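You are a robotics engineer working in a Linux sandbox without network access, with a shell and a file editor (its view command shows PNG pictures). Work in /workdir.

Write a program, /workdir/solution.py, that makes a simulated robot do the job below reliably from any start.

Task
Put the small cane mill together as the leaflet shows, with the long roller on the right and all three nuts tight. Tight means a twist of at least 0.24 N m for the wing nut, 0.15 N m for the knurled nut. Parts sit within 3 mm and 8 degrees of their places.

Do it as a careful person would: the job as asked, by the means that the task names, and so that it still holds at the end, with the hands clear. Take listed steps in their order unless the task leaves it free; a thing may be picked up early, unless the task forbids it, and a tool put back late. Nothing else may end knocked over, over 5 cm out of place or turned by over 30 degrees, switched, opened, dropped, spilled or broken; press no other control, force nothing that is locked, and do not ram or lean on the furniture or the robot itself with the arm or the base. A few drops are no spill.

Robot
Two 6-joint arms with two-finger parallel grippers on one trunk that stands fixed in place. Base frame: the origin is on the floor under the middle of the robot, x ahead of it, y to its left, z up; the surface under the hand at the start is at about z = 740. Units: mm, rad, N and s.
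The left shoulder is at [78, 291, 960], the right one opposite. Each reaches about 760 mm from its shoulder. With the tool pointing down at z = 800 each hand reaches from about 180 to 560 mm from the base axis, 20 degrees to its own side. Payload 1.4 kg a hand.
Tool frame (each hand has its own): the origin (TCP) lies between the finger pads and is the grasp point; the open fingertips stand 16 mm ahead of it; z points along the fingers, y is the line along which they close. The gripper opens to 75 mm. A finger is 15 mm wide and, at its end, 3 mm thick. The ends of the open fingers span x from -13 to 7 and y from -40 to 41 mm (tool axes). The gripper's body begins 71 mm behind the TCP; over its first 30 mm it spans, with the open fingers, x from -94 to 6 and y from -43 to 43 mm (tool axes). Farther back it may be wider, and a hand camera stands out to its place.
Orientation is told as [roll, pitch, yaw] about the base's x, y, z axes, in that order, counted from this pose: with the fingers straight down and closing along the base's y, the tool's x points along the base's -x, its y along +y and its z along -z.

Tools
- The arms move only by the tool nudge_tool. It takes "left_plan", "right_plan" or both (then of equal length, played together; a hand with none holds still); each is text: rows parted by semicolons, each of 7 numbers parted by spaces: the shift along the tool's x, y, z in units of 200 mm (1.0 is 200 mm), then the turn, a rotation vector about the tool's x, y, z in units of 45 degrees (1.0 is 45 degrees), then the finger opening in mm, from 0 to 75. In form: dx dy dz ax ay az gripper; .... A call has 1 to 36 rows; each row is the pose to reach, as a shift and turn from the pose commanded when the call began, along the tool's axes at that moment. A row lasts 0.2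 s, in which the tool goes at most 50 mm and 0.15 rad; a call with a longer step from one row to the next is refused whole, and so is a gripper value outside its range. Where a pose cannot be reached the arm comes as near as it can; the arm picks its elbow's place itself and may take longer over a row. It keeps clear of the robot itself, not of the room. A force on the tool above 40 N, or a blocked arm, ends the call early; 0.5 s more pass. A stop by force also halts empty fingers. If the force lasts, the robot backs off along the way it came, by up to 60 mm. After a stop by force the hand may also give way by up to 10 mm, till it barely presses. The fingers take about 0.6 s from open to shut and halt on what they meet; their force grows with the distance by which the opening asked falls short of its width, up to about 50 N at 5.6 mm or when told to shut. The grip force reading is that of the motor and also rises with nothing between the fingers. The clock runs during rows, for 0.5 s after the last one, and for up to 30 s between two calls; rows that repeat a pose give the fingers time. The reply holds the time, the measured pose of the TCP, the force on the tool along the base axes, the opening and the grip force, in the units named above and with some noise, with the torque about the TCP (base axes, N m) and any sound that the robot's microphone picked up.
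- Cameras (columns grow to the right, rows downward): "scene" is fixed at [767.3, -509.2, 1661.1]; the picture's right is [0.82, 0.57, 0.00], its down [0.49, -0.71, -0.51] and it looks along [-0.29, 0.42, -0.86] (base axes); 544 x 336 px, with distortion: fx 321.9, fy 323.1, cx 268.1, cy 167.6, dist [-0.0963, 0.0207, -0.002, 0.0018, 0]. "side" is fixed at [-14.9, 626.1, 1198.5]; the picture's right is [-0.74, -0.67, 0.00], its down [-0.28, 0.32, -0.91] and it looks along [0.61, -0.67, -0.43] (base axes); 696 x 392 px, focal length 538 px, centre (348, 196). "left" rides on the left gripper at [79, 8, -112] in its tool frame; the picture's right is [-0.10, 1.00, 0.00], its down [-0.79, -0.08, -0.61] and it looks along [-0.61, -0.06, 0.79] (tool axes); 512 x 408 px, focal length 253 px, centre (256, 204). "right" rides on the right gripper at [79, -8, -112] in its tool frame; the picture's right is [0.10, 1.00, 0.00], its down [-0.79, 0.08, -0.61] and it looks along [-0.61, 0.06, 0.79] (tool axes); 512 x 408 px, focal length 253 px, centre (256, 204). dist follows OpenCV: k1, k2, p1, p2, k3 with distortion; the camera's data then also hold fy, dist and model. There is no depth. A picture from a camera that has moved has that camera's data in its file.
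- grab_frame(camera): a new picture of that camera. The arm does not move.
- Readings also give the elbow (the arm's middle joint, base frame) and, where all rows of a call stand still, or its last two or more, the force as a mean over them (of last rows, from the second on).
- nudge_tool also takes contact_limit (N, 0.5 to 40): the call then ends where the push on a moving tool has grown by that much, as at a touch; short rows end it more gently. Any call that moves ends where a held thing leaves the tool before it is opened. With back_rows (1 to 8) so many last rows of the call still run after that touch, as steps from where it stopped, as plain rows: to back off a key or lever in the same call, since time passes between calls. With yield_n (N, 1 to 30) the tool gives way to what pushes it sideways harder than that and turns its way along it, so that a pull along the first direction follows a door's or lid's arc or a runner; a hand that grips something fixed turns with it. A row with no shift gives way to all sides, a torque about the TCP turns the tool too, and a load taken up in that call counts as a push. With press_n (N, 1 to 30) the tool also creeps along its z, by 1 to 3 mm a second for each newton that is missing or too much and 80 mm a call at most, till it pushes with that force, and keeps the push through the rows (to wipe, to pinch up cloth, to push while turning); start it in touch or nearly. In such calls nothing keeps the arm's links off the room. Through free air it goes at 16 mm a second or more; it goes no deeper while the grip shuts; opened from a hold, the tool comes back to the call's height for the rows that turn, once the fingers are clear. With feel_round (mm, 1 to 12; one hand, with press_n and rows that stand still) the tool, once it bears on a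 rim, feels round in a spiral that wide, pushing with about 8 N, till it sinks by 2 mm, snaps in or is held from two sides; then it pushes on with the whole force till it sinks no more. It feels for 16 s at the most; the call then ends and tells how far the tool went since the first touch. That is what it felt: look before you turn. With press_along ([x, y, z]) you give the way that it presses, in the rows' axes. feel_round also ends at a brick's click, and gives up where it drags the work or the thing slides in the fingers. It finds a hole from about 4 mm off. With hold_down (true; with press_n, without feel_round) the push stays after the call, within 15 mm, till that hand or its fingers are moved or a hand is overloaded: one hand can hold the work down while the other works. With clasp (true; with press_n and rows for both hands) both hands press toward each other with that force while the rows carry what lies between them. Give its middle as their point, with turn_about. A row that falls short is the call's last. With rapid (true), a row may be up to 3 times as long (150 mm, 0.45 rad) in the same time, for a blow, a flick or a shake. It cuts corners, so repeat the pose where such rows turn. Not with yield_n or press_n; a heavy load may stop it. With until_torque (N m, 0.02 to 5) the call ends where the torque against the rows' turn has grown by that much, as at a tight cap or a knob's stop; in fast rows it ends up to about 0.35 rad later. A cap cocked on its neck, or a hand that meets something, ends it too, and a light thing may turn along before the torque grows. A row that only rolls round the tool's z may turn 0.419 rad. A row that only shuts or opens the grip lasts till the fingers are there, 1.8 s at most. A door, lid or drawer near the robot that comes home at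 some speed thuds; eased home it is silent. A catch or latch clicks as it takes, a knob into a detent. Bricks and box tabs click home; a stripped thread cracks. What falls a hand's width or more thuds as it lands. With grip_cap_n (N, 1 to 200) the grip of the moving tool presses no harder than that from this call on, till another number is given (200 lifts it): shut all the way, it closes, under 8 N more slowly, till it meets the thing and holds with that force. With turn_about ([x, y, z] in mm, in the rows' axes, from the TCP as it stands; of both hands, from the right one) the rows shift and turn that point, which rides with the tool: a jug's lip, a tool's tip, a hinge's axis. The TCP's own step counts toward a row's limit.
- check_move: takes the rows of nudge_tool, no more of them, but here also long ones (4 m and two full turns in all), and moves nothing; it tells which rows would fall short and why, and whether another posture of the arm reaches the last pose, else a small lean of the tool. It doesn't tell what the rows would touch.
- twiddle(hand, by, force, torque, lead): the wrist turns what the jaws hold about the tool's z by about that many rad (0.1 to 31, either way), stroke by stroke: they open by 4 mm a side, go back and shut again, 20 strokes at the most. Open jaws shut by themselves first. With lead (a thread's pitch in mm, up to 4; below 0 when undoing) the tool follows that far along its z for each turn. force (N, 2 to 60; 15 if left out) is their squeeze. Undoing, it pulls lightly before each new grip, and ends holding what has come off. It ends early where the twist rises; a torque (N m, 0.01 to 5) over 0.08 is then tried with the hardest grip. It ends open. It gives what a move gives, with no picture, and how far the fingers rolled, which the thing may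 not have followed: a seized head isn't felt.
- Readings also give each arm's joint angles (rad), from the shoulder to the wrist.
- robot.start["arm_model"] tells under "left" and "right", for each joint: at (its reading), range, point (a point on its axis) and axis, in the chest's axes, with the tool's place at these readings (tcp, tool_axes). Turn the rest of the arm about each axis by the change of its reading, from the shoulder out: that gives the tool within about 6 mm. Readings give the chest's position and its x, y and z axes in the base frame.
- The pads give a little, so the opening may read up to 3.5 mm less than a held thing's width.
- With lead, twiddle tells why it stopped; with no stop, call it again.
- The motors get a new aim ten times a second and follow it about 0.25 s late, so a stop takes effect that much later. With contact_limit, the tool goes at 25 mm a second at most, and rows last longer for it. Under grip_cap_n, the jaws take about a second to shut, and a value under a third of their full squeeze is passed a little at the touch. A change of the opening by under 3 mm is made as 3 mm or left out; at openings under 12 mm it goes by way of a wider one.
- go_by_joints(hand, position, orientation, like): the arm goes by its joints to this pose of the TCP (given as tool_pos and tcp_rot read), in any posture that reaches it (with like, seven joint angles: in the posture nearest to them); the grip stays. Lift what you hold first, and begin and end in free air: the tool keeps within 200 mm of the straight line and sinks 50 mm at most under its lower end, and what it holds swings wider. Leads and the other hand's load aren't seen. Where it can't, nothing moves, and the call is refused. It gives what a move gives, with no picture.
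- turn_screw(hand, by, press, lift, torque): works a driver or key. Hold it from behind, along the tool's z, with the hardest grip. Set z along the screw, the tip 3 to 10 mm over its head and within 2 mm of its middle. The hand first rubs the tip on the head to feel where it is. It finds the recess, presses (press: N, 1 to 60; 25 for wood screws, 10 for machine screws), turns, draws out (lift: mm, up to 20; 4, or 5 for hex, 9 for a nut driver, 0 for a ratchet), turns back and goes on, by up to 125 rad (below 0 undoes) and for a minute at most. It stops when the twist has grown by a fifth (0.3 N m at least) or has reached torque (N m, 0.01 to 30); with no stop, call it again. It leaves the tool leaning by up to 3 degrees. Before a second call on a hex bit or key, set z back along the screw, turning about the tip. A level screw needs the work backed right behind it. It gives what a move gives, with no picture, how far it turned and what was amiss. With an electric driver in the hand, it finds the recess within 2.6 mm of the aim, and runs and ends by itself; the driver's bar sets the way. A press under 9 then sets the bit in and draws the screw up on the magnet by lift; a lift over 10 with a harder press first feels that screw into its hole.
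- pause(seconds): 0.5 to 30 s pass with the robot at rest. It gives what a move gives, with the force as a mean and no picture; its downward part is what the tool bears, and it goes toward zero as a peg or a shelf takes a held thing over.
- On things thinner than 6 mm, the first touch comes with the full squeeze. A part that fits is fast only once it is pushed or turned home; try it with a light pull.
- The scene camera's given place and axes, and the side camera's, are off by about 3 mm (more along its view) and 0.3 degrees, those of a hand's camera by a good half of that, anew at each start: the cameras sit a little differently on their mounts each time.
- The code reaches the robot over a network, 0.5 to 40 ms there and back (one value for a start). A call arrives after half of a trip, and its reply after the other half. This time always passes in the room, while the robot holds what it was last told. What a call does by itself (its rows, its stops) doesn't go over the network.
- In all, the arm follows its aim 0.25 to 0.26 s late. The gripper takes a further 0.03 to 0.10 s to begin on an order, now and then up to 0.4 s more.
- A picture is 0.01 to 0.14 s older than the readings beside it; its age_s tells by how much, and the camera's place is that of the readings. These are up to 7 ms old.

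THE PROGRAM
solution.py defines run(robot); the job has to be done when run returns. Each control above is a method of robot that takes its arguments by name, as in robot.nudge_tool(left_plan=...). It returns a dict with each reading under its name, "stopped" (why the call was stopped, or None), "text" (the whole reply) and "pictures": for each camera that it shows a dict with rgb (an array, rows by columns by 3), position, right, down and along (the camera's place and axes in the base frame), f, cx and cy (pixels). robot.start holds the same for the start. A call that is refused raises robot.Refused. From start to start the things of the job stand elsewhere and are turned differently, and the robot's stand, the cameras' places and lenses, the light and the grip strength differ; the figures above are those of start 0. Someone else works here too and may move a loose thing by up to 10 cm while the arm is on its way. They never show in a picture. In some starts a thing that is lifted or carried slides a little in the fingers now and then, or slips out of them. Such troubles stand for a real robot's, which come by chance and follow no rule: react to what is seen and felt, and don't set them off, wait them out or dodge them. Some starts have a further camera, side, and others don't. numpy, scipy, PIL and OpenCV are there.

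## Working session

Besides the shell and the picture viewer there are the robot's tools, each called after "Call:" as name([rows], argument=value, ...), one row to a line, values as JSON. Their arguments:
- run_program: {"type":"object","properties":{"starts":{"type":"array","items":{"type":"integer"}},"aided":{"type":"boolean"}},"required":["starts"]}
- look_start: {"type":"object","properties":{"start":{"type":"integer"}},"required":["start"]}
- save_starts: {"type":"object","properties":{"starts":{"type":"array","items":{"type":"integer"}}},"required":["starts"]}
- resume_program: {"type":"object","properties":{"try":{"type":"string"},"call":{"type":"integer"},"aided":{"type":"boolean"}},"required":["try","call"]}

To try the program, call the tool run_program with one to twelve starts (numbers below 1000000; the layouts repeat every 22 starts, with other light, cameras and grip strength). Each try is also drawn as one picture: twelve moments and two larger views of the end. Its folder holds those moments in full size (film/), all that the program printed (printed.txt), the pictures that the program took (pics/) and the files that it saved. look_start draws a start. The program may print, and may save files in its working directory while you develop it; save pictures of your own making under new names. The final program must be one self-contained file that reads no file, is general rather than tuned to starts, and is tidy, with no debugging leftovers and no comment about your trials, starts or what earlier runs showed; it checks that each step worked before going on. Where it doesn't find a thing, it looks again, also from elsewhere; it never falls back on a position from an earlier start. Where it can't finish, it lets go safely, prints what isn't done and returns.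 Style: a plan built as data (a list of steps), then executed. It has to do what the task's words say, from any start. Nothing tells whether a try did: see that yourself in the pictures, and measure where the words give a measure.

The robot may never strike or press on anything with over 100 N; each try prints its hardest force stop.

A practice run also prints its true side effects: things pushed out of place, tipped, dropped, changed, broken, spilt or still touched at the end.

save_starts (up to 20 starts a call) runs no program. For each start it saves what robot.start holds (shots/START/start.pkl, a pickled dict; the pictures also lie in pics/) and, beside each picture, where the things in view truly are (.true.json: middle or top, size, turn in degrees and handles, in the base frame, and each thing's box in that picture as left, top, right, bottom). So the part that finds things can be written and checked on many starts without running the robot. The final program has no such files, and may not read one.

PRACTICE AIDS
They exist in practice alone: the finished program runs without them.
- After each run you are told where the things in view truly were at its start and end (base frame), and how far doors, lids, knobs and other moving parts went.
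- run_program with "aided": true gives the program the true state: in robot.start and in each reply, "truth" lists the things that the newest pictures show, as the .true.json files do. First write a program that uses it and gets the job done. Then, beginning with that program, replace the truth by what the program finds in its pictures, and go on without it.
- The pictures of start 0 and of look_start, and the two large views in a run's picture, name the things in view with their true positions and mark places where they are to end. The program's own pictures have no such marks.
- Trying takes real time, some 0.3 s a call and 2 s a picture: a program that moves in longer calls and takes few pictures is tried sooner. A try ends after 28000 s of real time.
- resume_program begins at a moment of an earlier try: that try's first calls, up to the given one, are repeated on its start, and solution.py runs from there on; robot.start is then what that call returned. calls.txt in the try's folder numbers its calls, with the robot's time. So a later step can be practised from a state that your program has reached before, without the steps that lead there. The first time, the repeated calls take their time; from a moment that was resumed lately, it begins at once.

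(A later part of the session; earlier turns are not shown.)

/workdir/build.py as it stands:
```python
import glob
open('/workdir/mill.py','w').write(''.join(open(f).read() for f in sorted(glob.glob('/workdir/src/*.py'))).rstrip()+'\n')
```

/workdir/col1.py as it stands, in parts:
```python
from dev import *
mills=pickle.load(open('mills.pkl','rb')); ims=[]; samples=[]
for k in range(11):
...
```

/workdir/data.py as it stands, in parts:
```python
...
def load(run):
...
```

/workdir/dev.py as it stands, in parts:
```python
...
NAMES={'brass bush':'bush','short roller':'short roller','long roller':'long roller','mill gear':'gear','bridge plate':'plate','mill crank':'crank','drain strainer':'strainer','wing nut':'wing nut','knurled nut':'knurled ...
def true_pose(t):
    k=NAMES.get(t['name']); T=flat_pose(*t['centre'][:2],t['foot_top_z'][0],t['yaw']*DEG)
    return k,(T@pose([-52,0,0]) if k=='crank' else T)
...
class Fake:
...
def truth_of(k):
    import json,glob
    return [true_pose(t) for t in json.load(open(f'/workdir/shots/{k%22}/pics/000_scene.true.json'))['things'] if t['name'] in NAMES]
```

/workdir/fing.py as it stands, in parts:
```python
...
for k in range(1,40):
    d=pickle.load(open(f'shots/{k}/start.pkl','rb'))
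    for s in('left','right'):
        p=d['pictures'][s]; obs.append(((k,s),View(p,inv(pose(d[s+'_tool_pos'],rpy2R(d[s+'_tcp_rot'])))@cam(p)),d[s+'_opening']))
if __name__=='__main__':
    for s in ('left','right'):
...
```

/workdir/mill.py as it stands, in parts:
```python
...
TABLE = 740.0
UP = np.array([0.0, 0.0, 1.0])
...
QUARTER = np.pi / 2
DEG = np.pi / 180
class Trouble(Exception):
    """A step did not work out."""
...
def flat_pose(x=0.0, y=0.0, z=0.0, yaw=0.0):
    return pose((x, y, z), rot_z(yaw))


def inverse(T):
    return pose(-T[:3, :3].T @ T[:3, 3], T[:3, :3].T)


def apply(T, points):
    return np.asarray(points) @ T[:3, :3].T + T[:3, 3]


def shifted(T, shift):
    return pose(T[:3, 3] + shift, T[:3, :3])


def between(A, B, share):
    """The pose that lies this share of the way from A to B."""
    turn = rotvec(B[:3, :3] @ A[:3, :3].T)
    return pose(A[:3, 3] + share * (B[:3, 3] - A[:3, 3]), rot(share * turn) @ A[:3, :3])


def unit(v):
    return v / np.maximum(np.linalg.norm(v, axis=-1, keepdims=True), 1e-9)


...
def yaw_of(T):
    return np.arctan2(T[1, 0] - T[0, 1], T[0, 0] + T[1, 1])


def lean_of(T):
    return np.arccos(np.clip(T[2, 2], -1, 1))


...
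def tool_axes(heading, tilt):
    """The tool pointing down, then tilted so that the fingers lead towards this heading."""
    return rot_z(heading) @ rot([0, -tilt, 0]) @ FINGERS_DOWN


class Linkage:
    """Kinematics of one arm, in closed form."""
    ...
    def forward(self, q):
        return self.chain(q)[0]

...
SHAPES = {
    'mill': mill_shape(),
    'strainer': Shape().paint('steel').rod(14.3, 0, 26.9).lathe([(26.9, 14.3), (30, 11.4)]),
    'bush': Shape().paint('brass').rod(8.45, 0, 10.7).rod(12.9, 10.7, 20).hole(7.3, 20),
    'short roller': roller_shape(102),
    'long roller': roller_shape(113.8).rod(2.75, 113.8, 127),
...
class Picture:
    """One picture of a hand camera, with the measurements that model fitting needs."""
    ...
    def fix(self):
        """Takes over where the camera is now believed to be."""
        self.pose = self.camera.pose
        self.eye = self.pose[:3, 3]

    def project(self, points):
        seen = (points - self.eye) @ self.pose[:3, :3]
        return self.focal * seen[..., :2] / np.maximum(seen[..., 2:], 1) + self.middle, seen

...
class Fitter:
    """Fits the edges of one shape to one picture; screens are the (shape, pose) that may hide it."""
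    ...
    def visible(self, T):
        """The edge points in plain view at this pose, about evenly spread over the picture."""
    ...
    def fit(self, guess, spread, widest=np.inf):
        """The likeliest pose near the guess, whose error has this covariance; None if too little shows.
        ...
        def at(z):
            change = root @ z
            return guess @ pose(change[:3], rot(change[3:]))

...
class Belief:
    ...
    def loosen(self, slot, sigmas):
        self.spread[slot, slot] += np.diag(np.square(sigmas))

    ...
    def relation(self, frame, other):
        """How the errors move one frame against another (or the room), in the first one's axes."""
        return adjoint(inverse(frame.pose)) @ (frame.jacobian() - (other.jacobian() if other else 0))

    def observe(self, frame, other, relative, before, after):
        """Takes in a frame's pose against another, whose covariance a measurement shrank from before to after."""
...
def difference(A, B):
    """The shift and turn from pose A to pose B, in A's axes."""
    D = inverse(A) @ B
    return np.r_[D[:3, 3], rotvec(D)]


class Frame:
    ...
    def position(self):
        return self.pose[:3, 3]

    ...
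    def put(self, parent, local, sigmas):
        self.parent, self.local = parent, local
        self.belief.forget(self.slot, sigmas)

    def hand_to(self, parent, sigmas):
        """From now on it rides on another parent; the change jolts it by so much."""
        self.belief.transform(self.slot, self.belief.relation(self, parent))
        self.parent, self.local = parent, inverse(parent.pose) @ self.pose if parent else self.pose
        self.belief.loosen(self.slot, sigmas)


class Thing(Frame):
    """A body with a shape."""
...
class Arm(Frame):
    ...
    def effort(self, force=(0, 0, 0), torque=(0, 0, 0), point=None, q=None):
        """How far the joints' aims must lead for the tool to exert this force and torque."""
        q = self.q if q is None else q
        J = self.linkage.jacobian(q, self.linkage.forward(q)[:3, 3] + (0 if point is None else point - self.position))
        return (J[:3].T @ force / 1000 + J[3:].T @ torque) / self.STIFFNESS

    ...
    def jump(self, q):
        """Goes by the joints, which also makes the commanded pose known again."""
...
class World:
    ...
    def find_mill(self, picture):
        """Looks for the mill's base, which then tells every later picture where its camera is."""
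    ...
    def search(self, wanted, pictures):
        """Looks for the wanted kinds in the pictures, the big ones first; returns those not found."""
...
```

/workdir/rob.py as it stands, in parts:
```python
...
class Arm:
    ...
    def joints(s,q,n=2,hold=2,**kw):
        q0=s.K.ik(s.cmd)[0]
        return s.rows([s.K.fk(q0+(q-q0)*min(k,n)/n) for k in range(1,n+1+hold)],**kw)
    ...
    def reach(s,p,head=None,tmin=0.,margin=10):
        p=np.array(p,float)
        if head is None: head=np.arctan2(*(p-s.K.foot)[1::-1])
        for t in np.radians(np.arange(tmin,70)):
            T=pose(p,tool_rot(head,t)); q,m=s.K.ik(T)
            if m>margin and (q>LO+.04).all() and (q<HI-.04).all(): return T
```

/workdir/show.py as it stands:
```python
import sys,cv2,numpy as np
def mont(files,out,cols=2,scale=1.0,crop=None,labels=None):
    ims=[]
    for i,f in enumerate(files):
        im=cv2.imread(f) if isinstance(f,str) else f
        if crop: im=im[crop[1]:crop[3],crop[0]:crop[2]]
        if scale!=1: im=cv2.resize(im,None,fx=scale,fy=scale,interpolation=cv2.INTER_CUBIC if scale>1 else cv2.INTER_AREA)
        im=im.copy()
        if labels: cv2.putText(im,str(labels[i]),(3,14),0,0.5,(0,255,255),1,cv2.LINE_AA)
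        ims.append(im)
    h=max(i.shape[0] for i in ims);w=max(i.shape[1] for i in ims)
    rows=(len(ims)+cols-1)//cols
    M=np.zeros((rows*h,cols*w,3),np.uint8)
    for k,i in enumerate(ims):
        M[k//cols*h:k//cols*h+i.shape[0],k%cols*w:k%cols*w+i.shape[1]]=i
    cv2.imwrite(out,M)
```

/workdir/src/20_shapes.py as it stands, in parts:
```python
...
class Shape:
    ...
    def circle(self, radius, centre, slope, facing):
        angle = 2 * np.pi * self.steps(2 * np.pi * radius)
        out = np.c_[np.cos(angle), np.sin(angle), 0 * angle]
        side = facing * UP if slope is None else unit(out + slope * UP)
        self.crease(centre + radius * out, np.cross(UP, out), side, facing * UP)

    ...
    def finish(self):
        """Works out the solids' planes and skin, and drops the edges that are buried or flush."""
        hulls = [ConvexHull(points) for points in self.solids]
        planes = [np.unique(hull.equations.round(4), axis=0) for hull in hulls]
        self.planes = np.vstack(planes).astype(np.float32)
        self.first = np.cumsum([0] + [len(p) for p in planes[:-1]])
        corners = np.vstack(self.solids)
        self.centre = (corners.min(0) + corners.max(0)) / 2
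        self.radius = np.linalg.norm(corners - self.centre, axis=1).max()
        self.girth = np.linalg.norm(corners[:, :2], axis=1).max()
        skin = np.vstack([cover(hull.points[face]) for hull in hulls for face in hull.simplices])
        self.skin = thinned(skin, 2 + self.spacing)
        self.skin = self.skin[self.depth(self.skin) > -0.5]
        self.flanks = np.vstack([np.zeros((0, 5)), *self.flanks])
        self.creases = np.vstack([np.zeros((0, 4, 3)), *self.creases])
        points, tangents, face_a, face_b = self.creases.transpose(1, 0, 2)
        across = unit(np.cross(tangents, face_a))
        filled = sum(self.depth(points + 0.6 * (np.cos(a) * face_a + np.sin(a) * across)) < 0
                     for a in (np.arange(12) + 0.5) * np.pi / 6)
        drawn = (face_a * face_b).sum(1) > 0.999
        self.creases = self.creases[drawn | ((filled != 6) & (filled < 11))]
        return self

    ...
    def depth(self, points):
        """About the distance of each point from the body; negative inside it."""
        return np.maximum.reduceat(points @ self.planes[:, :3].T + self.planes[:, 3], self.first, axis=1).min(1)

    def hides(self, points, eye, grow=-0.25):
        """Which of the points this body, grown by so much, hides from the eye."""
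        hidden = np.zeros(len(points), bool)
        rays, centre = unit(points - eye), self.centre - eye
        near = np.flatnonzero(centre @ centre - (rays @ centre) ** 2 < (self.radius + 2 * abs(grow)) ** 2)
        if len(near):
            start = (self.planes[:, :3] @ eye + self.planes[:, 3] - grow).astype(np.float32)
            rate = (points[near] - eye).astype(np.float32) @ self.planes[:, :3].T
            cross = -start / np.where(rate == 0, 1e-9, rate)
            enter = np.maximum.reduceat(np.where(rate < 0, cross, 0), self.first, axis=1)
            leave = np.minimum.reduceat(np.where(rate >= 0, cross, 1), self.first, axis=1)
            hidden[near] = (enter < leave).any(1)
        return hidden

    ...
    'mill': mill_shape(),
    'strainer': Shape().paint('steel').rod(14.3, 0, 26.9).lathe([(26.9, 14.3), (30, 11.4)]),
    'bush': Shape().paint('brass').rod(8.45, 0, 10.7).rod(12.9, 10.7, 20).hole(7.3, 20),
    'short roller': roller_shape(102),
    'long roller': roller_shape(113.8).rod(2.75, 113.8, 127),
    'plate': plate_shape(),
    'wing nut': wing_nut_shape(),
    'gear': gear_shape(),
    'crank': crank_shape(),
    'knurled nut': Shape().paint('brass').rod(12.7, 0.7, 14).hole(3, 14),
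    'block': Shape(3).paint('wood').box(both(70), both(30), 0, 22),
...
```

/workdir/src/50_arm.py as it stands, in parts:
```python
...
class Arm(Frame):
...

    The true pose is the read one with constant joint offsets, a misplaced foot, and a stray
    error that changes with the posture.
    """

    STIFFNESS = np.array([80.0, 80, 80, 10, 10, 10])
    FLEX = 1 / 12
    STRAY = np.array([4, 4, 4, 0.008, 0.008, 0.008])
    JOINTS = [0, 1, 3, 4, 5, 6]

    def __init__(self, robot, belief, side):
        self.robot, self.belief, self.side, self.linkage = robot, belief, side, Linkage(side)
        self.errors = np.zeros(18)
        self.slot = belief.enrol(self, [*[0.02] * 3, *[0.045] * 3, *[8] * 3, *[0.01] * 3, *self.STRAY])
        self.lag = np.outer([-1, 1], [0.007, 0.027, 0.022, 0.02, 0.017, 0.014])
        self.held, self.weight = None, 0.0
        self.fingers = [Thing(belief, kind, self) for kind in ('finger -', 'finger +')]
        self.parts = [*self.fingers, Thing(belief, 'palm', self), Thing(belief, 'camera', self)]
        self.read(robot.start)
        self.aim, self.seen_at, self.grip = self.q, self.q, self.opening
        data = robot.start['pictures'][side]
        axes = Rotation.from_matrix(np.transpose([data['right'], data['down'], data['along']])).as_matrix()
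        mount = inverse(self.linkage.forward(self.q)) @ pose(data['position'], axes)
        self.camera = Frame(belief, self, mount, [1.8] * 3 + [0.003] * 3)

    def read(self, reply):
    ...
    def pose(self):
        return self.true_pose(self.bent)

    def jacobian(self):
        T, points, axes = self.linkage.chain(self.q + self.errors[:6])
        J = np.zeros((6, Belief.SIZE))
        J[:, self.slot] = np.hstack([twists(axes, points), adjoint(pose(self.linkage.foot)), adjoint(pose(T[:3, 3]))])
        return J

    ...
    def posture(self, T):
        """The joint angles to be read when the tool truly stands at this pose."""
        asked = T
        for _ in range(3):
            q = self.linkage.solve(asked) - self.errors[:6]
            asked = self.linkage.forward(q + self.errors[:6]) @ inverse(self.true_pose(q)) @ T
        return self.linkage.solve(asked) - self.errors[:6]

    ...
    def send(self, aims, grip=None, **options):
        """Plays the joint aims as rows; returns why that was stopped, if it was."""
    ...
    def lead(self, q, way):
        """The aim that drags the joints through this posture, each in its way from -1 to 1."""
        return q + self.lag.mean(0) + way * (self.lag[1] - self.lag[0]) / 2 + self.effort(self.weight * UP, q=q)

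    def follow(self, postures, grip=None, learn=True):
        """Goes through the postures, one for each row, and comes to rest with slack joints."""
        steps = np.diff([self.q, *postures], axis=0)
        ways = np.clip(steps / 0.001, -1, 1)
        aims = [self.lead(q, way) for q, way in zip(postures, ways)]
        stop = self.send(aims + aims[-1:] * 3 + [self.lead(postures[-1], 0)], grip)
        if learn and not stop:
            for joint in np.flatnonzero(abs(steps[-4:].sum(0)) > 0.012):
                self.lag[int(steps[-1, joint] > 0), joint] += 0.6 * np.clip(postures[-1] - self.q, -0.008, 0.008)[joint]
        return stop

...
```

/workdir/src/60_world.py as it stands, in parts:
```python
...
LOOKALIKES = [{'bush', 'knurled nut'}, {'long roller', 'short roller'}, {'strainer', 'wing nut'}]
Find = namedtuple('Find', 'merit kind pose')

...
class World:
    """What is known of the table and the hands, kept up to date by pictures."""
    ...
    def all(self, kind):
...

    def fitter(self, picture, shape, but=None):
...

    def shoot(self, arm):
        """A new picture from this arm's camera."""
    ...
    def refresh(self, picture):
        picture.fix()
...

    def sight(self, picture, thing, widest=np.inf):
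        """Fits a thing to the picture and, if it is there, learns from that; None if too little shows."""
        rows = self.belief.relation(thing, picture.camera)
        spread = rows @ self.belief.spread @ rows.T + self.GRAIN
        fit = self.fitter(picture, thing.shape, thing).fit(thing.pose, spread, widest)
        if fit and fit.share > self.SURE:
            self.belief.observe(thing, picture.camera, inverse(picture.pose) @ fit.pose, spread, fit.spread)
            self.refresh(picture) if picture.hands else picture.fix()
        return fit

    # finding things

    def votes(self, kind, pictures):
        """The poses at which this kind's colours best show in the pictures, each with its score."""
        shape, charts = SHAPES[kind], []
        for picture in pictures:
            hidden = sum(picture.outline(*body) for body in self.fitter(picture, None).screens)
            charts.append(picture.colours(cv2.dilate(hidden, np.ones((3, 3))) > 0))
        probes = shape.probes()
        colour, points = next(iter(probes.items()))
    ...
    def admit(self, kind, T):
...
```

```bash
cd /workdir; python3 - <<'E'
import re
def sub(f,a,b,n=1):
    s=open(f).read(); assert a in s,(f,a); open(f,'w').write(s.replace(a,b,n))
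sub('src/20_shapes.py',"        self.centre = (corners.min(0) + corners.max(0)) / 2\n","        self.low, self.high = corners.min(0), corners.max(0)\n        self.centre = (self.low + self.high) / 2\n")
sub('src/20_shapes.py',"    def hides(self",'''    def gap(self, points, reach):
        """The least distance of the points from the body, as far as it is under the reach."""
        near = points[((points > self.low - reach) & (points < self.high + reach)).all(1)]
        return self.depth(near.astype(np.float32)).min(initial=reach)

    def hides(self''')
s=open('src/50_arm.py').read()
s=s[:s.index('    def follow(self')]+'''    def follow(self, postures, grip=None):
        """Goes through the postures, one for each row, and comes to rest with slack joints."""
        ways = np.clip(np.diff([self.q, *postures], axis=0) / 0.001, -1, 1)
        aims = [self.lead(q, way) for q, way in zip(postures, ways)]
        self.move(aims + aims[-1:] * 2 + [self.lead(postures[-1], 0)], grip)

    def move(self, aims, grip=None):
        stop = self.send(aims, grip)
        if stop:
            raise Trouble(f'the {self.side} arm was stopped: {stop}')

    def line(self, start, goal, pace):
        """Postures along the straight way between two true poses, this many millimetres apart."""
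        step = difference(start, goal)
        count = int(max(np.linalg.norm(step[:3]), 280 * np.linalg.norm(step[3:])) / pace) + 2
        return [self.posture(between(start, goal, share)) for share in np.linspace(0, 1, count + 1)[1:]]

    def glide(self, goal, pace=6):
        self.follow(self.line(self.pose, goal, pace))

    def ease(self, goal):
        """Comes down on a true pose precisely: from a little above, every joint always turning the same way."""
        q = self.posture(goal)
        q = q + self.FLEX * (self.lead(q, 0) - q)
        back = self.RUN_UP.copy()
        J = self.linkage.jacobian(q, goal[:3, 3])[:2]
        back[4] *= -np.sign(J[:, 4] @ J[:, 0])
        way = -np.sign(back)
        start = [self.lead(each, np.sign(q + back - self.q)) for each in np.linspace(self.q, q + back, 4)[1:]]
        final = [self.lead(q + share * back, way) + self.trail for share in np.linspace(1, 0, 8)]
        self.move(start + start[-1:] + final + final[-1:] * 3 + [self.lead(q, 0)])
        self.trail = np.clip(self.trail + 0.8 * np.clip(q - self.q, -0.015, 0.015), -0.03, 0.03)
        return q - self.q

    def set_grip(self, opening, **options):
        self.send([self.aim] * 3, opening, **options)


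'''
s=s.replace("    JOINTS = [0, 1, 3, 4, 5, 6]\n","    RUN_UP = np.array([0.011, -0.02, -0.018, 0.038, 0.028, 0.025])\n    JOINTS = [0, 1, 3, 4, 5, 6]\n")
s=s.replace("        self.held, self.weight = None, 0.0\n","        self.trail, self.held, self.weight = np.zeros(6), None, 0.0\n")
open('src/50_arm.py','w').write(s)
sub('src/60_world.py',"    # finding things\n",'''    def track(self, picture, thing, jolt):
        """Like sight, but the thing may have moved by about so much since it was last seen."""
        steady, spread = self.match(picture, thing)
        if not steady:
            return None
        moved = self.fitter(picture, thing.shape, thing).fit(thing.pose, spread + np.diag(np.square(jolt)))
        if moved and moved.share > max(self.SURE, steady.share + 0.06):
            self.belief.loosen(thing.slot, jolt)
            return self.learn(picture, thing, moved, spread + np.diag(np.square(jolt)))
        return self.learn(picture, thing, steady, spread)

    def look(self, arm, *things):
        """Takes a picture and learns from it, most of all about these things; returns how well each matched."""
        picture = self.shoot(arm)
        for thing in self.things:
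            if thing not in things and not isinstance(thing.parent, Arm):
                self.sight(picture, thing)
        fits = [self.track(picture, thing, SLIP if isinstance(thing.parent, Arm) else NUDGE) for thing in things]
        return [fit.share if fit else None for fit in fits]

    # finding things
''')
s=open('src/60_world.py').read()
a=s.index('    def sight(self'); b=s.index('    def track(self')
s=s[:a]+'''    def match(self, picture, thing, widest=np.inf):
        """Fits a thing to the picture where it is expected; also returns how uncertain that was."""
        rows = self.belief.relation(thing, picture.camera)
        spread = rows @ self.belief.spread @ rows.T + self.GRAIN
        return self.fitter(picture, thing.shape, thing).fit(thing.pose, spread, widest), spread

    def learn(self, picture, thing, fit, spread):
        if fit and fit.share > self.SURE:
            self.belief.observe(thing, picture.camera, inverse(picture.pose) @ fit.pose, spread, fit.spread)
            self.refresh(picture) if picture.hands else picture.fix()
        return fit

    def sight(self, picture, thing, widest=np.inf):
        """Learns from a thing's edges if they are there; returns the fit, or None if too little shows."""
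        return self.learn(picture, thing, *self.match(picture, thing, widest))

'''+s[b:]
s=s.replace("Find = namedtuple","NUDGE = np.array([3, 3, 1, 0.02, 0.02, 0.15])\nSLIP = np.array([3, 3, 3, 0.08, 0.08, 0.08])\nFind = namedtuple")
open('src/60_world.py','w').write(s)
E
cat > src/70_routes.py <<'E'
# ------------------------------------------------------------------------------------ routes

NIB = np.array([1.5, 0, 15.8])


def grip_pose(point, heading, tilt):
    """The tool's pose with the middle of its fingertips at this point."""
    R = tool_axes(heading, tilt)
    return pose(point - R @ NIB, R)


def bearing(arm, point):
    return np.arctan2(*(point - arm.linkage.foot)[1::-1])


def strain(arm, T):
    """How awkward this tool pose is for the arm; infinite if it is out of reach."""
    q = arm.posture(T)
    ends = np.minimum(q - Linkage.LOW, Linkage.HIGH - q)
    if arm.linkage.room(q) < 0.06:
        return np.inf
    return (max(0, 1.15 - q[2]) / 0.25) ** 2 + ((np.maximum(0.25 - ends, 0) / 0.15) ** 2).sum() + 0.3 * (q[4] - QUARTER) ** 2


class Room:
    """Tells how far a hand, and what it holds, stays from everything else."""

    REACH = 40.0

    def __init__(self, world, arm, opening=None, ignore=(), alone=False):
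        opening = arm.opening if opening is None else opening
        self.parts = [(part.shape, pose((0, side * opening, 0))) for part, side in zip(arm.parts, (-0.5, 0.5, 0, 0))]
        if arm.held and arm.held not in ignore:
            self.parts.append((arm.held.shape, arm.held.local))
        others = [part for other in world.arms if other is not arm and not alone for part in other.parts]
        self.bodies = [(thing.shape, inverse(thing.pose)) for thing in world.things + others
                       if thing is not arm.held and thing not in ignore]

    def add(self, shape, T):
        self.bodies.append((shape, inverse(T)))
        return self

    def gaps(self, T):
        """The free space round each of the hand's parts when the tool stands at this pose."""
        gaps = []
        for part, local in self.parts:
            P = T @ local
            least = min(self.REACH, (part.skin @ P[2, :3]).min() + P[2, 3] - TABLE)
            for shape, back in self.bodies:
                if np.linalg.norm(apply(back @ P, part.centre) - shape.centre) < shape.radius + part.radius + least:
                    least = min(least, shape.gap(apply(back @ P, part.skin), max(least, 0)))
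            gaps.append(least)
        return np.array(gaps)

    def crowding(self, T):
        gaps = self.gaps(T)
        return np.inf if gaps.min() < -0.5 else ((np.maximum([12, 12, 25, 25] - gaps[:4], 0) / 8) ** 2).sum()


def cheapest(options, extra):
    """Of (cost, choice) pairs, the one that costs least once the extra cost of its choice is added."""
    best = (np.inf, None)
    for cost, choice in sorted(options, key=lambda option: option[0]):
        if cost >= best[0]:
            break
        cost += extra(choice)
        if cost < best[0]:
            best = (cost, choice)
    return best


def stride(arm, a, b, pace):
    """Postures from a to b, at most about this many millimetres apart and closer at both ends."""
    step = difference(arm.linkage.forward(a), arm.linkage.forward(b))
    count = int(1.5 * max(np.linalg.norm(step[:3]), 250 * np.linalg.norm(step[3:]), 200 * abs(b - a).max()) / pace) + 1
    return [a + (b - a) * (1 - np.cos(angle)) / 2 for angle in np.linspace(0, np.pi, count + 1)[1:]]


def raised(arm, q, level):
    """A posture with the tool lifted to this height, and drawn in as far as that takes."""
    T = arm.true_pose(q)
    if level < T[2, 3] + 5:
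        return q
    inward = unit((arm.linkage.foot - T[:3, 3]) * [1, 1, 0])
    postures = [arm.posture(shifted(T, (level - T[2, 3]) * UP + way * inward)) for way in range(0, 150, 10)]
    return next((each for each in postures if each[2] > min(q[2], 0.75)), postures[-1]).clip(Linkage.LOW + 0.04, Linkage.HIGH - 0.04)


def travel(world, arm, goal, margin=22):
    """Takes the tool to a true pose over the lowest way that keeps clear of everything."""
    room, start, end = Room(world, arm), arm.q, arm.posture(goal)
    ends = [(T[:3, 3], room.gaps(T)) for T in (arm.pose, goal)]
    home = arm.posture(parking(arm))

    def squeeze(corners):
        worst = 0
        for q in (q for a, b in zip(corners, corners[1:]) for q in stride(arm, a, b, 22)):
            T = arm.true_pose(q)
            needed = np.min([gaps + 0.25 * np.linalg.norm(T[:3, 3] - at) - 3 for at, gaps in ends], 0)
            worst = max(worst, (np.minimum(needed, margin) - room.gaps(T)).max())
            if worst > 12:
                return np.inf
        return worst

    low = min(at[2] for at, _ in ends)
    ways = [(0.01 * (level - low) + 3 * len(via), [start, raised(arm, start, level), *via, raised(arm, end, level), end])
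            for level in np.arange(low, max(low, 1080) + 1, 25) for via in ([], [home])]
    _, corners = cheapest(ways, squeeze)
    if corners is None:
        raise Trouble(f'no free way for the {arm.side} arm')
    arm.follow([q for a, b in zip(corners, corners[1:]) if a is not b for q in stride(arm, a, b, 30)])


def parking(arm):
    return pose((300, -380 * arm.linkage.sign, 1020), tool_axes(0, 0))


def park(world, arm):
    if np.linalg.norm(arm.position - parking(arm)[:3, 3]) > 40:
        travel(world, arm, parking(arm))


def watch(world, arm, point, across=None):
    """Brings this arm's camera to where it sees the point well, at a wide angle to a given line of sight."""
    room = Room(world, arm)
    ring = point + np.array([(12 * np.cos(a), 12 * np.sin(a), 3) for a in np.arange(8) * np.pi / 4])

    def view(T):
        eye = apply(T, arm.camera.local[:3, 3])
        hidden = sum(shape.hides(apply(back, ring), apply(back, eye), 2) for shape, back in room.bodies) > 0
        least = room.gaps(T).min()
        return np.inf if least < 20 else 6 * hidden.mean() + (room.REACH - least) / 8

    options = []
    for turn, tilt, ahead in itertools.product(range(-75, 76, 15), range(0, 61, 12), (80, 110, 140, 180)):
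        R = tool_axes(bearing(arm, point) + turn * DEG, tilt * DEG)
        T = pose(point - ahead * R[:, 2], R)
        sight = unit(point - apply(T, arm.camera.local[:3, 3]))
        alike = 0 if across is None else 5 * (sight @ across) ** 2
        options.append((strain(arm, T) / 2 + ahead / 50 + alike + abs(tilt - 30) / 30, T))
    _, T = cheapest(options, view)
    if T is not None:
        travel(world, arm, T)
    return T is not None


E
cat > src/75_grips.py <<'E'
# ------------------------------------------------------------------------------------- grips

# Where the fingertips go on a thing, the headings that the tool may take there, and the width they meet.
Grip = namedtuple('Grip', 'point headings width')
ROUND, SQUARE = np.arange(24) * 15 * DEG, np.arange(4) * QUARTER
GRIPS = {
    'strainer': [Grip((0, 0, 17), ROUND, 28.6)],
    'bush': [Grip((0, 0, 13.5), ROUND, 25.8)],
    'short roller': [Grip((0, 0, 88), SQUARE, 8.2)],
    'long roller': [Grip((0, 0, 92), SQUARE, 8.2)],
    'plate': [Grip((0, 0, 0), SQUARE[::2], 32)],
    'wing nut': [Grip((0, 0, 4), SQUARE[::2], 17)],
    'gear': [Grip((0, 0, 12), SQUARE, 17)],
    'crank': [Grip((42, 0, 4), [heading], 11) for heading in SQUARE[::2]],
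    'knurled nut': [Grip((0, 0, 5), ROUND, 25.4)],
}
WEIGHTS = {'short roller': 3.0, 'long roller': 3.0, 'plate': 2.0, 'crank': 1.0}
Carry = namedtuple('Carry', 'arm grip take give')


def plan_carry(world, thing, goal, arms=None):
    """The arm and the grip that best take a thing from where it is to the goal, and their cost."""
    rooms = {}

    def best_pose(arm, grip, tilt, S):
        if (arm, grip.width) not in rooms:
            rooms[arm, grip.width] = Room(world, arm, grip.width + 16, [thing], alone=True)
        poses = [grip_pose(apply(S, grip.point), yaw_of(S) + heading, tilt) for heading in grip.headings]
        return [(max(strain(arm, T), strain(arm, shifted(T, 40 * UP))), T) for T in poses], rooms[arm, grip.width].crowding

    options = []
    for arm, grip, tilt in itertools.product(arms or world.arms, GRIPS[thing.kind], np.arange(0, 61, 5) * DEG):
        ends = [best_pose(arm, grip, tilt, S) for S in (thing.pose, goal)]
        options.append((((tilt - 0.4) / 0.4) ** 2, arm, grip, ends))
    best = (np.inf, None)
    for cost, arm, grip, ends in sorted(options, key=lambda o: o[0] + sum(min(c for c, _ in end[0]) for end in o[3])):
        if cost + sum(min(c for c, _ in end[0]) for end in ends) < best[0]:
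            (a, take), (b, give) = (cheapest(*end) for end in ends)
            if cost + a + b < best[0]:
                best = (cost + a + b, Carry(arm, grip, inverse(thing.pose) @ take, inverse(goal) @ give))
    return best


E
python3 build.py; cat > plan1.py <<'E'
from dev import *
M=pickle.load(open('mills.pkl','rb'))
STEPS=[('strainer',(-59.1,0,39.6,0)),('bush',(0,24,40.5,0)),('bush',(0,-24,40.5,0)),('short roller',(0,24,45.5,-30)),('long roller',(0,-24,45.5,45)),('plate',(0,0,118.2,90)),('wing nut',(0,85.1,142,0)),('wing nut',(0,-85.1,142,0)),('gear',(0,24,129,-30)),('gear',(0,-24,129,45)),('crank',(0,-24,147.5,45)),('knurled nut',(0,-24,172,0))]
def ht(T): z=T[:3,2]; return round(np.arctan2(-T[0,1],T[1,1])/DEG),round(np.arccos(-z[2])/DEG)
def mk(k):
    w=World(Fake(pickle.load(open(f'shots/{k}/start.pkl','rb'))))
    m=Thing(w.belief,'mill',None,M[k%22]); w.things=[m]
    for n,T in truth_of(k): w.admit(n,T)
    return w,m
if __name__=='__main__':
  for k in [int(a) for a in sys.argv[1:]] or range(22):
    w,m=mk(k); out=[]; t0=time.time()
    for kind,p in STEPS:
        G=m.pose@flat_pose(*p[:3],p[3]*DEG); c=[t for t in w.all(kind) if t.parent is None]
        if not c: out.append('-'); continue
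        t=max(c,key=lambda t:t.position[1]); cost,c=plan_carry(w,t,G)
        out.append('%s:%s'%(kind[:2],'X' if c is None else '%s%.0f %d,%d/%d'%(c.arm.side[0],cost,ht(t.pose@c.take)[0],*ht(G@c.give))))
        t.put(m,inverse(m.pose)@G,[0]*6)
    print(k,'%.0fs'%(time.time()-t0),' | '.join(out))
E
python3 plan1.py
```

```text
0 8s st:l1 -9,-43/25 | bu:l2 5,2/40 | bu:l1 -36,-43/40 | sh:l1 -14,-28/40 | lo:l1 -14,-43/45 | pl:l7 -51,-88/45 | wi:l4 -23,2/35 | wi:r3 30,2/25 | ge:r1 0,62/35 | ge:r1 -7,47/30 | cr:X | kn:r3 12,32/30
1 8s st:l1 -8,-45/25 | bu:l2 -17,0/45 | bu:l1 -39,-45/40 | sh:l1 8,-30/40 | lo:l1 8,-45/45 | pl:r3 56,90/45 | wi:l4 4,0/35 | wi:r3 8,0/25 | ge:r1 28,60/35 | ge:r1 21,45/30 | cr:X | kn:r3 2,30/35
2 8s st:l1 -1,-45/25 | bu:l2 -22,0/45 | bu:l1 -37,-45/40 | sh:l1 3,-30/40 | lo:l1 3,-45/45 | pl:r7 83,90/45 | wi:l4 -55,0/40 | wi:r3 7,0/25 | ge:r15 -10,60/30 | ge:r1 -1,45/30 | cr:X | kn:r3 -7,30/30
3 8s st:l1 -2,-46/25 | bu:l2 -24,14/40 | bu:l1 -56,-46/40 | sh:l1 12,-31/40 | lo:l2 12,-46/50 | pl:r3 100,89/40 | wi:l4 -32,-1/35 | wi:r3 16,-1/25 | ge:r2 66,59/35 | ge:r1 -17,44/30 | cr:X | kn:r3 -2,29/30
4 8s st:l1 -5,-45/25 | bu:r2 33,45/40 | bu:l1 -33,-45/40 | sh:l1 30,-30/45 | lo:l4 -60,-45/60 | pl:r3 65,90/45 | wi:r6 -9,0/45 | wi:r3 16,0/25 | ge:r6 8,60/45 | ge:r1 0,45/30 | cr:X | kn:r3 -17,30/35
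5 8s st:l1 3,-45/25 | bu:l2 -17,0/45 | bu:l2 -73,-45/40 | sh:l1 13,-30/40 | lo:l2 13,-45/50 | pl:r4 73,90/45 | wi:r6 -16,0/45 | wi:r3 -25,0/25 | ge:X | ge:r1 -7,45/30 | cr:X | kn:r3 3,30/35
6 8s st:l2 -25,-45/40 | bu:r1 44,60/30 | bu:r1 -40,-60/30 | sh:l2 -4,-30/50 | lo:l3 -4,-45/55 | pl:r6 85,90/45 | wi:r4 -41,0/35 | wi:r3 21,0/20 | ge:r0 15,60/30 | ge:r2 -1,45/40 | cr:X | kn:r3 -13,15/25
7 8s st:l1 -2,-45/30 | bu:l2 -16,0/45 | bu:l2 -42,-45/40 | sh:l1 15,-30/40 | lo:l2 15,-45/50 | pl:r4 74,90/40 | wi:l4 -52,0/35 | wi:r3 -2,0/25 | ge:r2 30,60/35 | ge:r1 15,45/35 | cr:r6 -92,45/35 | kn:r3 7,30/35
8 8s st:l1 -1,-46/25 | bu:l2 -22,-1/45 | bu:l1 -33,-46/40 | sh:l1 -56,-31/45 | lo:l4 -56,-46/55 | pl:r3 68,89/45 | wi:l4 -8,-1/35 | wi:r3 0,-1/25 | ge:r4 34,59/40 | ge:r1 -22,44/35 | cr:X | kn:r3 -1,29/35
9 8s st:l1 -6,-44/25 | bu:l2 -30,1/40 | bu:l1 -53,-44/40 | sh:l1 22,-29/45 | lo:l5 -68,-44/60 | pl:l8 -73,-89/50 | wi:l4 -46,1/35 | wi:r3 9,1/25 | ge:r1 7,61/35 | ge:r1 6,46/35 | cr:X | kn:r3 1,31/35
10 8s st:l1 -19,-45/25 | bu:l2 -35,0/40 | bu:l1 -20,-45/40 | sh:l1 -22,-30/45 | lo:l1 -22,-45/45 | pl:r3 95,90/45 | wi:r5 12,0/40 | wi:r3 -19,0/25 | ge:r1 31,60/35 | ge:r1 31,45/30 | cr:X | kn:r3 -16,30/30
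11 7s st:l1 -8,-45/25 | bu:l2 -12,0/45 | bu:l1 -27,-45/40 | sh:l1 26,-30/45 | lo:l4 -64,-45/60 | pl:l10 -80,-90/50 | wi:l4 -40,0/35 | wi:r3 1,0/30 | ge:r15 13,60/35 | ge:r1 2,45/35 | cr:X | kn:r3 1,30/35
12 8s st:l1 -4,-44/30 | bu:l2 -3,1/45 | bu:l1 -22,-44/40 | sh:l1 7,-29/40 | lo:l2 7,-44/50 | pl:r4 71,91/45 | wi:l4 13,1/40 | wi:r3 22,1/25 | ge:r8 61,61/45 | ge:r1 0,46/40 | cr:X | kn:r3 7,31/30
13 8s st:l1 -5,-45/25 | bu:r2 31,30/45 | bu:l1 -35,-45/40 | sh:l1 1,-30/40 | lo:l1 1,-45/45 | pl:r3 88,90/45 | wi:r6 46,0/45 | wi:r3 -1,0/25 | ge:r3 -7,60/40 | ge:r1 31,45/30 | cr:r5 -72,45/35 | kn:r3 -11,30/35
14 8s st:l1 -5,-48/25 | bu:l2 -39,12/45 | bu:l1 0,-48/40 | sh:l1 9,-33/40 | lo:l1 9,-48/45 | pl:r10 119,87/35 | wi:l4 3,-3/35 | wi:r3 1,-3/25 | ge:r1 -3,57/35 | ge:r1 -1,42/30 | cr:X | kn:r3 -15,27/30
15 8s st:l1 -5,-44/30 | bu:l2 -15,1/45 | bu:r1 29,-29/35 | sh:l1 23,-29/40 | lo:l2 23,-44/50 | pl:l10 -68,-89/50 | wi:r5 3,1/40 | wi:r3 30,1/25 | ge:r1 7,61/35 | ge:r1 -7,46/35 | cr:r21 -93,46/30 | kn:r3 -14,31/35
16 8s st:l1 5,-44/25 | bu:l2 -27,1/45 | bu:l1 -35,-44/40 | sh:l1 -22,-29/45 | lo:l1 -22,-44/45 | pl:r6 82,91/45 | wi:l4 3,1/35 | wi:r3 34,1/30 | ge:r2 -3,61/35 | ge:r1 24,46/40 | cr:X | kn:r3 7,31/35
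17 8s st:l1 -5,-46/25 | bu:l2 -25,14/45 | bu:l1 -31,-46/40 | sh:l1 -18,-31/45 | lo:l1 -18,-46/45 | pl:l7 -52,-91/45 | wi:l4 -55,-1/35 | wi:r3 42,-1/25 | ge:X | ge:r1 -28,44/35 | cr:X | kn:r3 -8,29/30
18 8s st:l1 -24,-45/30 | bu:l2 -24,0/45 | bu:l1 -52,-45/40 | sh:l1 12,-30/40 | lo:l1 12,-45/45 | pl:r3 108,90/45 | wi:l4 -29,0/35 | wi:r3 -9,0/25 | ge:r2 24,60/40 | ge:r1 -18,45/40 | cr:X | kn:r3 4,30/30
19 9s st:l1 -11,-35/20 | bu:l1 -17,10/35 | bu:l3 -90,-35/45 | sh:l1 1,-50/45 | lo:l4 1,-65/45 | pl:X | wi:l5 -1,-20/40 | wi:r3 20,-20/30 | ge:X | ge:r1 -3,25/30 | cr:X | kn:r3 -7,25/30
20 8s st:l1 -19,-44/25 | bu:l2 -11,16/40 | bu:l1 -36,-44/35 | sh:l1 20,-29/40 | lo:l3 20,-44/50 | pl:l5 -75,-89/45 | wi:l4 -42,1/35 | wi:r3 9,1/25 | ge:r7 34,61/40 | ge:r1 8,46/35 | cr:X | kn:r3 -1,31/30
21 9s st:l1 -13,-44/30 | bu:l2 -87,1/40 | bu:r1 27,-29/35 | sh:l1 2,-29/40 | lo:l2 2,-44/50 | pl:l9 -60,-89/50 | wi:l4 -7,1/40 | wi:r3 -19,1/25 | ge:r2 -4,61/35 | ge:r1 17,46/30 | cr:X | kn:r3 -4,31/35
```

```bash
cd /workdir; cat > harness.py <<'E'
from dev import *
import io,json,re,traceback
class Spy:
    def __init__(s,r,n=0): s.r,s.n,s.start,s.Refused,s.truth,s.last,s.clock=r,n,r.start,r.Refused,r.start.get('truth'),None,0
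    def __getattr__(s,k):
        f=getattr(s.r,k)
        def g(**kw):
            s.n+=1; r=f(**kw); s.truth=r.get('truth') or s.truth
            if 'clock' in r: s.clock=r['clock']; s.last=r
            if r.get('stopped'): print('  #%d stopped:'%s.n,r['stopped'])
            return r
        return g
class P(pickle.Pickler):
    def persistent_id(s,o):
        if isinstance(o,Spy): return 'robot'
        if isinstance(o,Shape): return next(k for k,v in SHAPES.items() if v is o)
def save(state,robot,tag=''):
    with open(f'state{robot.n}.pkl','wb') as f: P(f).dump(state)
    open('states.txt','a').write(f'{robot.n} {tag}\n')
def load(run,n,robot=None):
    class U(pickle.Unpickler):
        def persistent_load(s,k): return robot if k=='robot' else SHAPES[k]
    return U(open(f'/workdir/runs/{run}/state{n}.pkl','rb')).load()
_look=World.look; _shoot=World.shoot
def shoot(w,arm):
    w.pic=_shoot(w,arm); return w.pic
def look(w,arm,*things,**kw):
    r=_look(w,arm,*things,**kw); p=w.pic; w.pic=None
    with open('looks.pkl','ab') as f: pickle.dump(dict(n=w.robot.n,side=arm.side,cam=p.camera.pose,shares=r,focus=[(t.kind,t.pose) for t in things],things=[(t.kind,t.pose) for t in w.things],hands=[(t.kind,t.pose) for a in w.arms for t in a.parts if not(t.kind=='camera' and a is arm)]),f)
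    return r
World.shoot,World.look=shoot,look
def start_no(): return int(re.search(r'start(\d+)',os.getcwd()).group(1))
def cheat_survey(robot):
    w=World(robot)
    for a in w.arms: a.jump(a.posture(parking(a)))
    a=w.right; a.follow(stride(a,a.q,a.posture(pose((390,-130,970),tool_axes(12*DEG,0))),30)); p=w.shoot(a); w.pic=None
    assert w.find_mill(p)
    for n,T in truth_of(start_no()): w.admit(n,T)
    for t in w.things[1:]: w.belief.loosen(t.slot,[8,8,0,0,0,0])
    w.look(a); park(w,a); a=w.left
    a.follow(stride(a,a.q,a.posture(pose((390,130,970),tool_axes(-12*DEG,0))),30)); w.look(a); w.look(a); park(w,a)
    return w
def tru(w,t):
    c=[x for x in (w.robot.truth or []) if NAMES.get(x['name'])==t.kind]
    if not c: return '-'
    x=min(c,key=lambda x:np.linalg.norm(np.array(x['centre'])-t.position)); return 'true %s foot %s yaw %s tilt %s'%(x['centre'],x['foot_top_z'][0],x['yaw'],x['tilt'])
def rel(w,t):
    T=inverse(w.things[0].pose)@t.pose; return '%s lean %.1f yaw %.0f'%(T[:3,3],lean_of(T)/DEG,yaw_of(T)/DEG)
E
cat > ov.py <<'E'
# python3 ov.py RUN n1 n2 ... [-s scale] [-b halfbox] : overlays round the focus thing
from dev import *
import glob,json,argparse
ap=argparse.ArgumentParser(); ap.add_argument('run'); ap.add_argument('ns',nargs='*',type=int); ap.add_argument('-s',type=float,default=3); ap.add_argument('-b',type=int,default=60); ap.add_argument('-c',type=int,default=3); ap.add_argument('-r',action='store_true'); A=ap.parse_args()
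d=glob.glob(f'runs/{int(A.run):03d}_*')[0]; L={}
with open(d+'/looks.pkl','rb') as f:
    while True:
        try: e=pickle.load(f); L[e['n']]=e
        except EOFError: break
if not A.ns: print(' '.join('%d%s'%(n,e['side'][0]) for n,e in L.items())); sys.exit()
class C: pass
ims=[];labs=[]
for n in A.ns:
    n=min(L,key=lambda m:abs(m-n)); e=L[n]; fs=sorted(glob.glob(f'{d}/pics/*_{e["side"]}.png'),key=lambda f:abs(int(os.path.basename(f).split('_')[0])-n)); fn=fs[0]
    j=json.load(open(fn[:-3]+'json')); c=C(); c.pose=e['cam']
    p=Picture(dict(rgb=cv2.imread(fn)[:,:,::-1],f=j.get('f',j.get('focal')),cx=j['cx'],cy=j['cy']),c); s=A.s
    im=cv2.resize((255*(p.rgb[:,:,::-1]/255.)**.6).astype(np.uint8),None,fx=s,fy=s,interpolation=cv2.INTER_CUBIC)
    for i,(k,T) in enumerate([] if A.r else e['things']+e['hands'][:2]+e['hands'][3:6]):
        if k in('palm','camera'): continue
        f=Fitter(p,SHAPES[k],[(SHAPES[a],b) for a,b in e['things']+e['hands'] if b is not T]); f.MOST=700 if k=='mill' else 260
        for x in (p.project(apply(T,f.visible(T)[0]))[0]+.5)*s-.5: cv2.circle(im,(int(x[0]*16),int(x[1]*16)),int(min(14,6*s)),(255,0,255),-1,cv2.LINE_AA,4)
    if e['focus'] and A.b:
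        k,T=e['focus'][0]; u=p.project(apply(T,SHAPES[k].centre))[0]; u=np.clip(u,A.b,p.size-A.b); im=im[int((u[1]-A.b)*s):int((u[1]+A.b)*s),int((u[0]-A.b)*s):int((u[0]+A.b)*s)]
    ims.append(np.ascontiguousarray(im[::-1,::-1])); labs.append('%d%s %s'%(n,e['side'][0],[x and round(float(x),2) for x in e['shares']]))
mont(ims,'v/a.png',min(A.c,len(ims)),labels=labs)
E
cat > proto.py <<'E'
from harness import *
def upright(T): return flat_pose(*T[:3,3],yaw_of(T))
def take(w,t,c):
    arm,grip=c.arm,c.grip; arm.grip=grip.width+20
    rise=t.shape.high[2]-grip.point[2]+18
    if t.kind=='crank': rise=40
    travel(w,arm,shifted(upright(t.pose)@c.take,rise*UP)); print(' hover',w.look(arm,t))
    arm.glide(shifted(upright(t.pose)@c.take,15*UP)); w.look(arm,t)
    for i in range(4):
        e=arm.ease(upright(t.pose)@c.take); s=w.look(arm,t)
        miss=apply(inverse(t.pose)@arm.pose,NIB)-grip.point; print(' ease',(e*1000).round(),miss,s)
        if np.linalg.norm(miss)<1.5: break
    arm.set_grip(0); print(' shut',arm.opening,w.look(arm,t),apply(inverse(t.pose)@arm.pose,NIB)-grip.point)
    t.hand_to(arm,[.3]*3+[.01]*3); arm.held=t; arm.weight=WEIGHTS.get(t.kind,0); l0=t.local
    arm.glide(shifted(arm.pose,35*UP)); print(' lifted',arm.opening,w.look(arm,t),difference(l0,t.local),t.position,arm.force)
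def bring(w,t,c,goal,rise):
    arm=c.arm; other=[a for a in w.arms if a is not arm][0]; m=w.things[0]
    g=goal@c.give@inverse(c.take)
    travel(w,arm,shifted(m.pose@g@inverse(t.local),(rise+20)*UP)); print(' over',w.look(arm,t),rel(w,t))
    return g,other
def aim(w,t,arm,other,g,rise,n=3,tol=.4):
    m=w.things[0]
    for i in range(n):
        e=arm.ease(shifted(m.pose@g@inverse(t.local),rise*UP)); s=w.look(arm,t); print(' aim',(e*1000).round(),np.round(s[0] or 0,2),rel(w,t))
        if other: s=w.look(other,t); print('   watcher',np.round(s[0] or 0,2),rel(w,t))
        if np.linalg.norm(((inverse(m.pose)@t.pose)[:3,3]-g[:3,3])[:2])<tol: break
def down(w,t,arm,other,depth,force):
    q=arm.q; J=arm.linkage.jacobian(q,t.position); e=np.eye(6)[1]
    a0=arm.lead(q,e); a1=a0-e*depth/J[2,1]
    arm.move(list(np.linspace(a0,a1,int(depth/1.5)+2))+[a1]*2); s=w.look(arm,t); print(' down',np.round(s[0] or 0,2),rel(w,t),arm.force)
    if force:
        a2=arm.lead(arm.q,e)+arm.effort(-force*UP,point=t.position)
        arm.move(list(np.linspace(a1,a2,6))+[a2]*2); s=w.look(arm,t); print(' press',np.round(s[0] or 0,2),rel(w,t),arm.force)
    arm.move([arm.lead(arm.q,0)]*3); s=w.look(arm,t); other and w.look(other,t); print(' slack',np.round(s[0] or 0,2),rel(w,t),tru(w,t))
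def leave(w,t,arm,other,width):
    arm.weight=0; arm.set_grip(width+12); t.hand_to(w.things[0],[.5]*3+[.02]*3); arm.held=None
    s=w.look(arm,t); print(' open',np.round(s[0] or 0,2),rel(w,t))
    arm.glide(shifted(arm.pose,(t.position[2]+t.shape.high[2]+20-apply(arm.pose,NIB)[2])*UP)); s=w.look(arm,t); other and w.look(other,t); print(' left',np.round(s[0] or 0,2),rel(w,t),tru(w,t))
E
cat > solution.py <<'E'
import sys; sys.path.insert(0,'/workdir')
from proto import *
def run(robot):
    r=Spy(robot); w=cheat_survey(r); m=w.things[0]; print(m.position); save(w,r,'survey')
    t=w.all('strainer')[0]; goal=flat_pose(-59.1,0,39.6)
    _,c=plan_carry(w,t,m.pose@goal); take(w,t,c); g,o=bring(w,t,c,goal,8.6)
    aim(w,t,c.arm,None,g,8.6+3,2,0)
    print(watch(w,o,apply(m.pose@goal,[0,0,9]),unit(t.position-c.arm.camera.position))); print(w.look(o,t),rel(w,t))
    aim(w,t,c.arm,o,g,8.6+3,4); save((w,t,c,g,o),r,'aimed')
    down(w,t,c.arm,o,14,8); leave(w,t,c.arm,o,c.grip.width); save(w,r,'strainer in'); print(r.clock,r.n)
E
cat runs/010_start0/pics/004_left.json
```

```text
{"position": [328.7, 365.8, 1081.5], "right": [0.4273, 0.9041, -0.0049], "down": [0.7173, -0.3357, 0.6104], "along": [0.5503, -0.2644, -0.792], "f": 253.1, "cx": 256.0, "cy": 204.0, "age_s": 0.022}
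```

Call:
run_program(starts=[0], aided=true)

```text
start 0: the program ran to its end; ended at 91 s after 54 calls; force stops 0; side effects: none; picture: runs/011_start0/film.png
truly, at the start (base frame, mm): brass bush middle [416.0, 31.0, 750.0], turned -126.0 degrees; short roller middle [654.0, 249.0, 799.0], turned -104.0 degrees; mill gear middle [620.0, -220.0, 749.0], turned -90.0 degrees; brass bush middle [558.0, 138.0, 750.0], turned -115.0 degrees; long roller middle [637.0, 179.0, 811.0], turned -104.0 degrees; mill gear middle [619.0, -304.0, 749.0], turned -97.0 degrees; bridge plate middle [439.0, 191.0, 757.0], turned -51.0 degrees; mill crank middle [553.0, -306.0, 770.0], turned -95.0 degrees; drain strainer middle [549.0, 247.0, 755.0], turned -99.0 degrees; wing nut middle [401.0, -101.0, 750.0], turned -23.0 degrees; wing nut middle [412.0, -284.0, 750.0], turned 30.0 degrees; knurled nut middle [344.0, -231.0, 747.0], turned -108.0 degrees; bridge rest middle [439.0, 191.0, 746.0], turned -51.0 degrees; drilled block middle [646.0, 214.0, 751.0], turned -104.0 degrees
truly, at the end (base frame, mm): brass bush middle [416.0, 31.0, 750.0], turned -126.0 degrees; short roller middle [654.0, 249.0, 799.0], turned -104.0 degrees; mill gear middle [620.0, -220.0, 749.0], turned -90.0 degrees; brass bush middle [558.0, 138.0, 750.0], turned -115.0 degrees; long roller middle [637.0, 179.0, 811.0], turned -104.0 degrees; mill gear middle [619.0, -304.0, 749.0], turned -97.0 degrees; bridge plate middle [439.0, 191.0, 757.0], turned -51.0 degrees; mill crank middle [553.0, -306.0, 770.0], turned -95.0 degrees; drain strainer middle [476.0, -51.0, 795.0], turned -145.0 degrees; wing nut middle [401.0, -101.0, 750.0], turned -23.0 degrees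; wing nut middle [412.0, -284.0, 750.0], turned 30.0 degrees; knurled nut middle [344.0, -231.0, 747.0], turned -108.0 degrees; bridge rest middle [439.0, 191.0, 746.0], turned -51.0 degrees; drilled block middle [646.0, 214.0, 751.0], turned -104.0 degrees; cane mill leaflet middle [823.0, -170.0, 873.0], turned -77.0 degrees
[533.59 -50.52 740.07]
 hover [np.float64(0.736731397322453)]
 ease [-3.  2. -7.  5. -3.  1.] [ 3.32 -1.18 -0.81] [np.float64(0.6690802957562828)]
 ease [-1. -0.  0. -2.  3. -2.] [ 0.79 -0.39 -0.16] [np.float64(0.7337030141747327)]
 shut 27.7 [np.float64(0.7439028252629505)] [-0.26  0.03 -0.59]
 lifted 27.7 [np.float64(0.6778013165485585)] [-0.36  0.04 -0.1   0.    0.01 -0.01] [545.78 247.76 767.81] [-1.7  0.2 -2.5]
 over [np.float64(0.71863286386656)] [-65.47   1.85  62.28] lean 0.5 yaw -134
 aim [-1. -1.  4. -7. -2. -1.] 0.72 [-60.55  -0.71  51.18] lean 0.2 yaw -134
 aim [-2. -1.  3. -3. -3. -1.] 0.75 [-58.95   0.32  51.64] lean 0.2 yaw -134
True
[np.float64(0.8463899003522757)] [-61.77  -1.43  54.07] lean 1.6 yaw -134
 aim [-1. -3. -1.  3.  1. -1.] 0.75 [-60.11   3.73  49.02] lean 1.6 yaw -138
   watcher 0.75 [-61.16  -0.81  44.78] lean 2.7 yaw -137
 aim [ 2. -3.  0. -2.  4.  6.] 0.71 [-55.66   2.33  52.01] lean 7.0 yaw -135
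   watcher 0.59 [-56.12   2.88  52.52] lean 7.1 yaw -124
 aim [-2.  8.  1.  0. -2.  2.] 0.7 [-56.56  -0.69  54.86] lean 0.7 yaw -135
   watcher 0.52 [-56.68  -0.57  55.01] lean 0.7 yaw -135
 aim [ -1.   6. -11.   7.  -5.  -1.] 0.67 [-60.03  -0.54  51.51] lean 0.4 yaw -135
   watcher 0.56 [-60.02  -0.57  51.51] lean 0.4 yaw -135
 down 0.78 [-61.64   4.34  43.3 ] lean 5.9 yaw -132 [-2.7  3.2  3.1]
 press 0.82 [-61.63   4.45  43.35] lean 6.0 yaw -131 [-3.2  2.1  9.9]
 slack 0.8 [-61.31   4.04  43.13] lean 5.9 yaw -130 true [476.0, -51.0, 796.0] foot 780.0 yaw -145.0 tilt 5
 open 0.74 [-61.57   4.17  42.82] lean 1.9 yaw -129
 left 0.85 [-61.56  -2.09  39.86] lean 1.1 yaw -128 true [476.0, -51.0, 795.0] foot 780.0 yaw -145.0 tilt 0
90.5 54
```

```bash
cd /workdir; python3 ov.py 11; python3 ov.py 11 24 26 29 31 32 40 41 48 49 -s 3.5 -b 55
```

```text
5r 8l 9l 12l 14l 16l 18l 20l 22l 24l 26l 28l 30r 32l 33r 35l 36r 38l 39r 41l 42r 44l 46l 48l 49r 51l 53l 54rTraceback (most recent call last):
  File "/workdir/ov.py", line 21, in <module>
    for x in (p.project(apply(T,f.visible(T)[0]))[0]+.5)*s-.5: cv2.circle(im,(int(x[0]*16),int(x[1]*16)),int(min(14,6*s)),(255,0,255),-1,cv2.LINE_AA,4)
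                                ~~~~~~~~~^^^
  File "/workdir/mill.py", line 552, in visible
    keep = np.flatnonzero(np.diff(np.floor(weight * min(1, 3 * self.MOST / (weight[-1] + 1))), prepend=0))
                                                                            ~~~~~~^^^^
IndexError: index -1 is out of bounds for axis 0 with size 0
```

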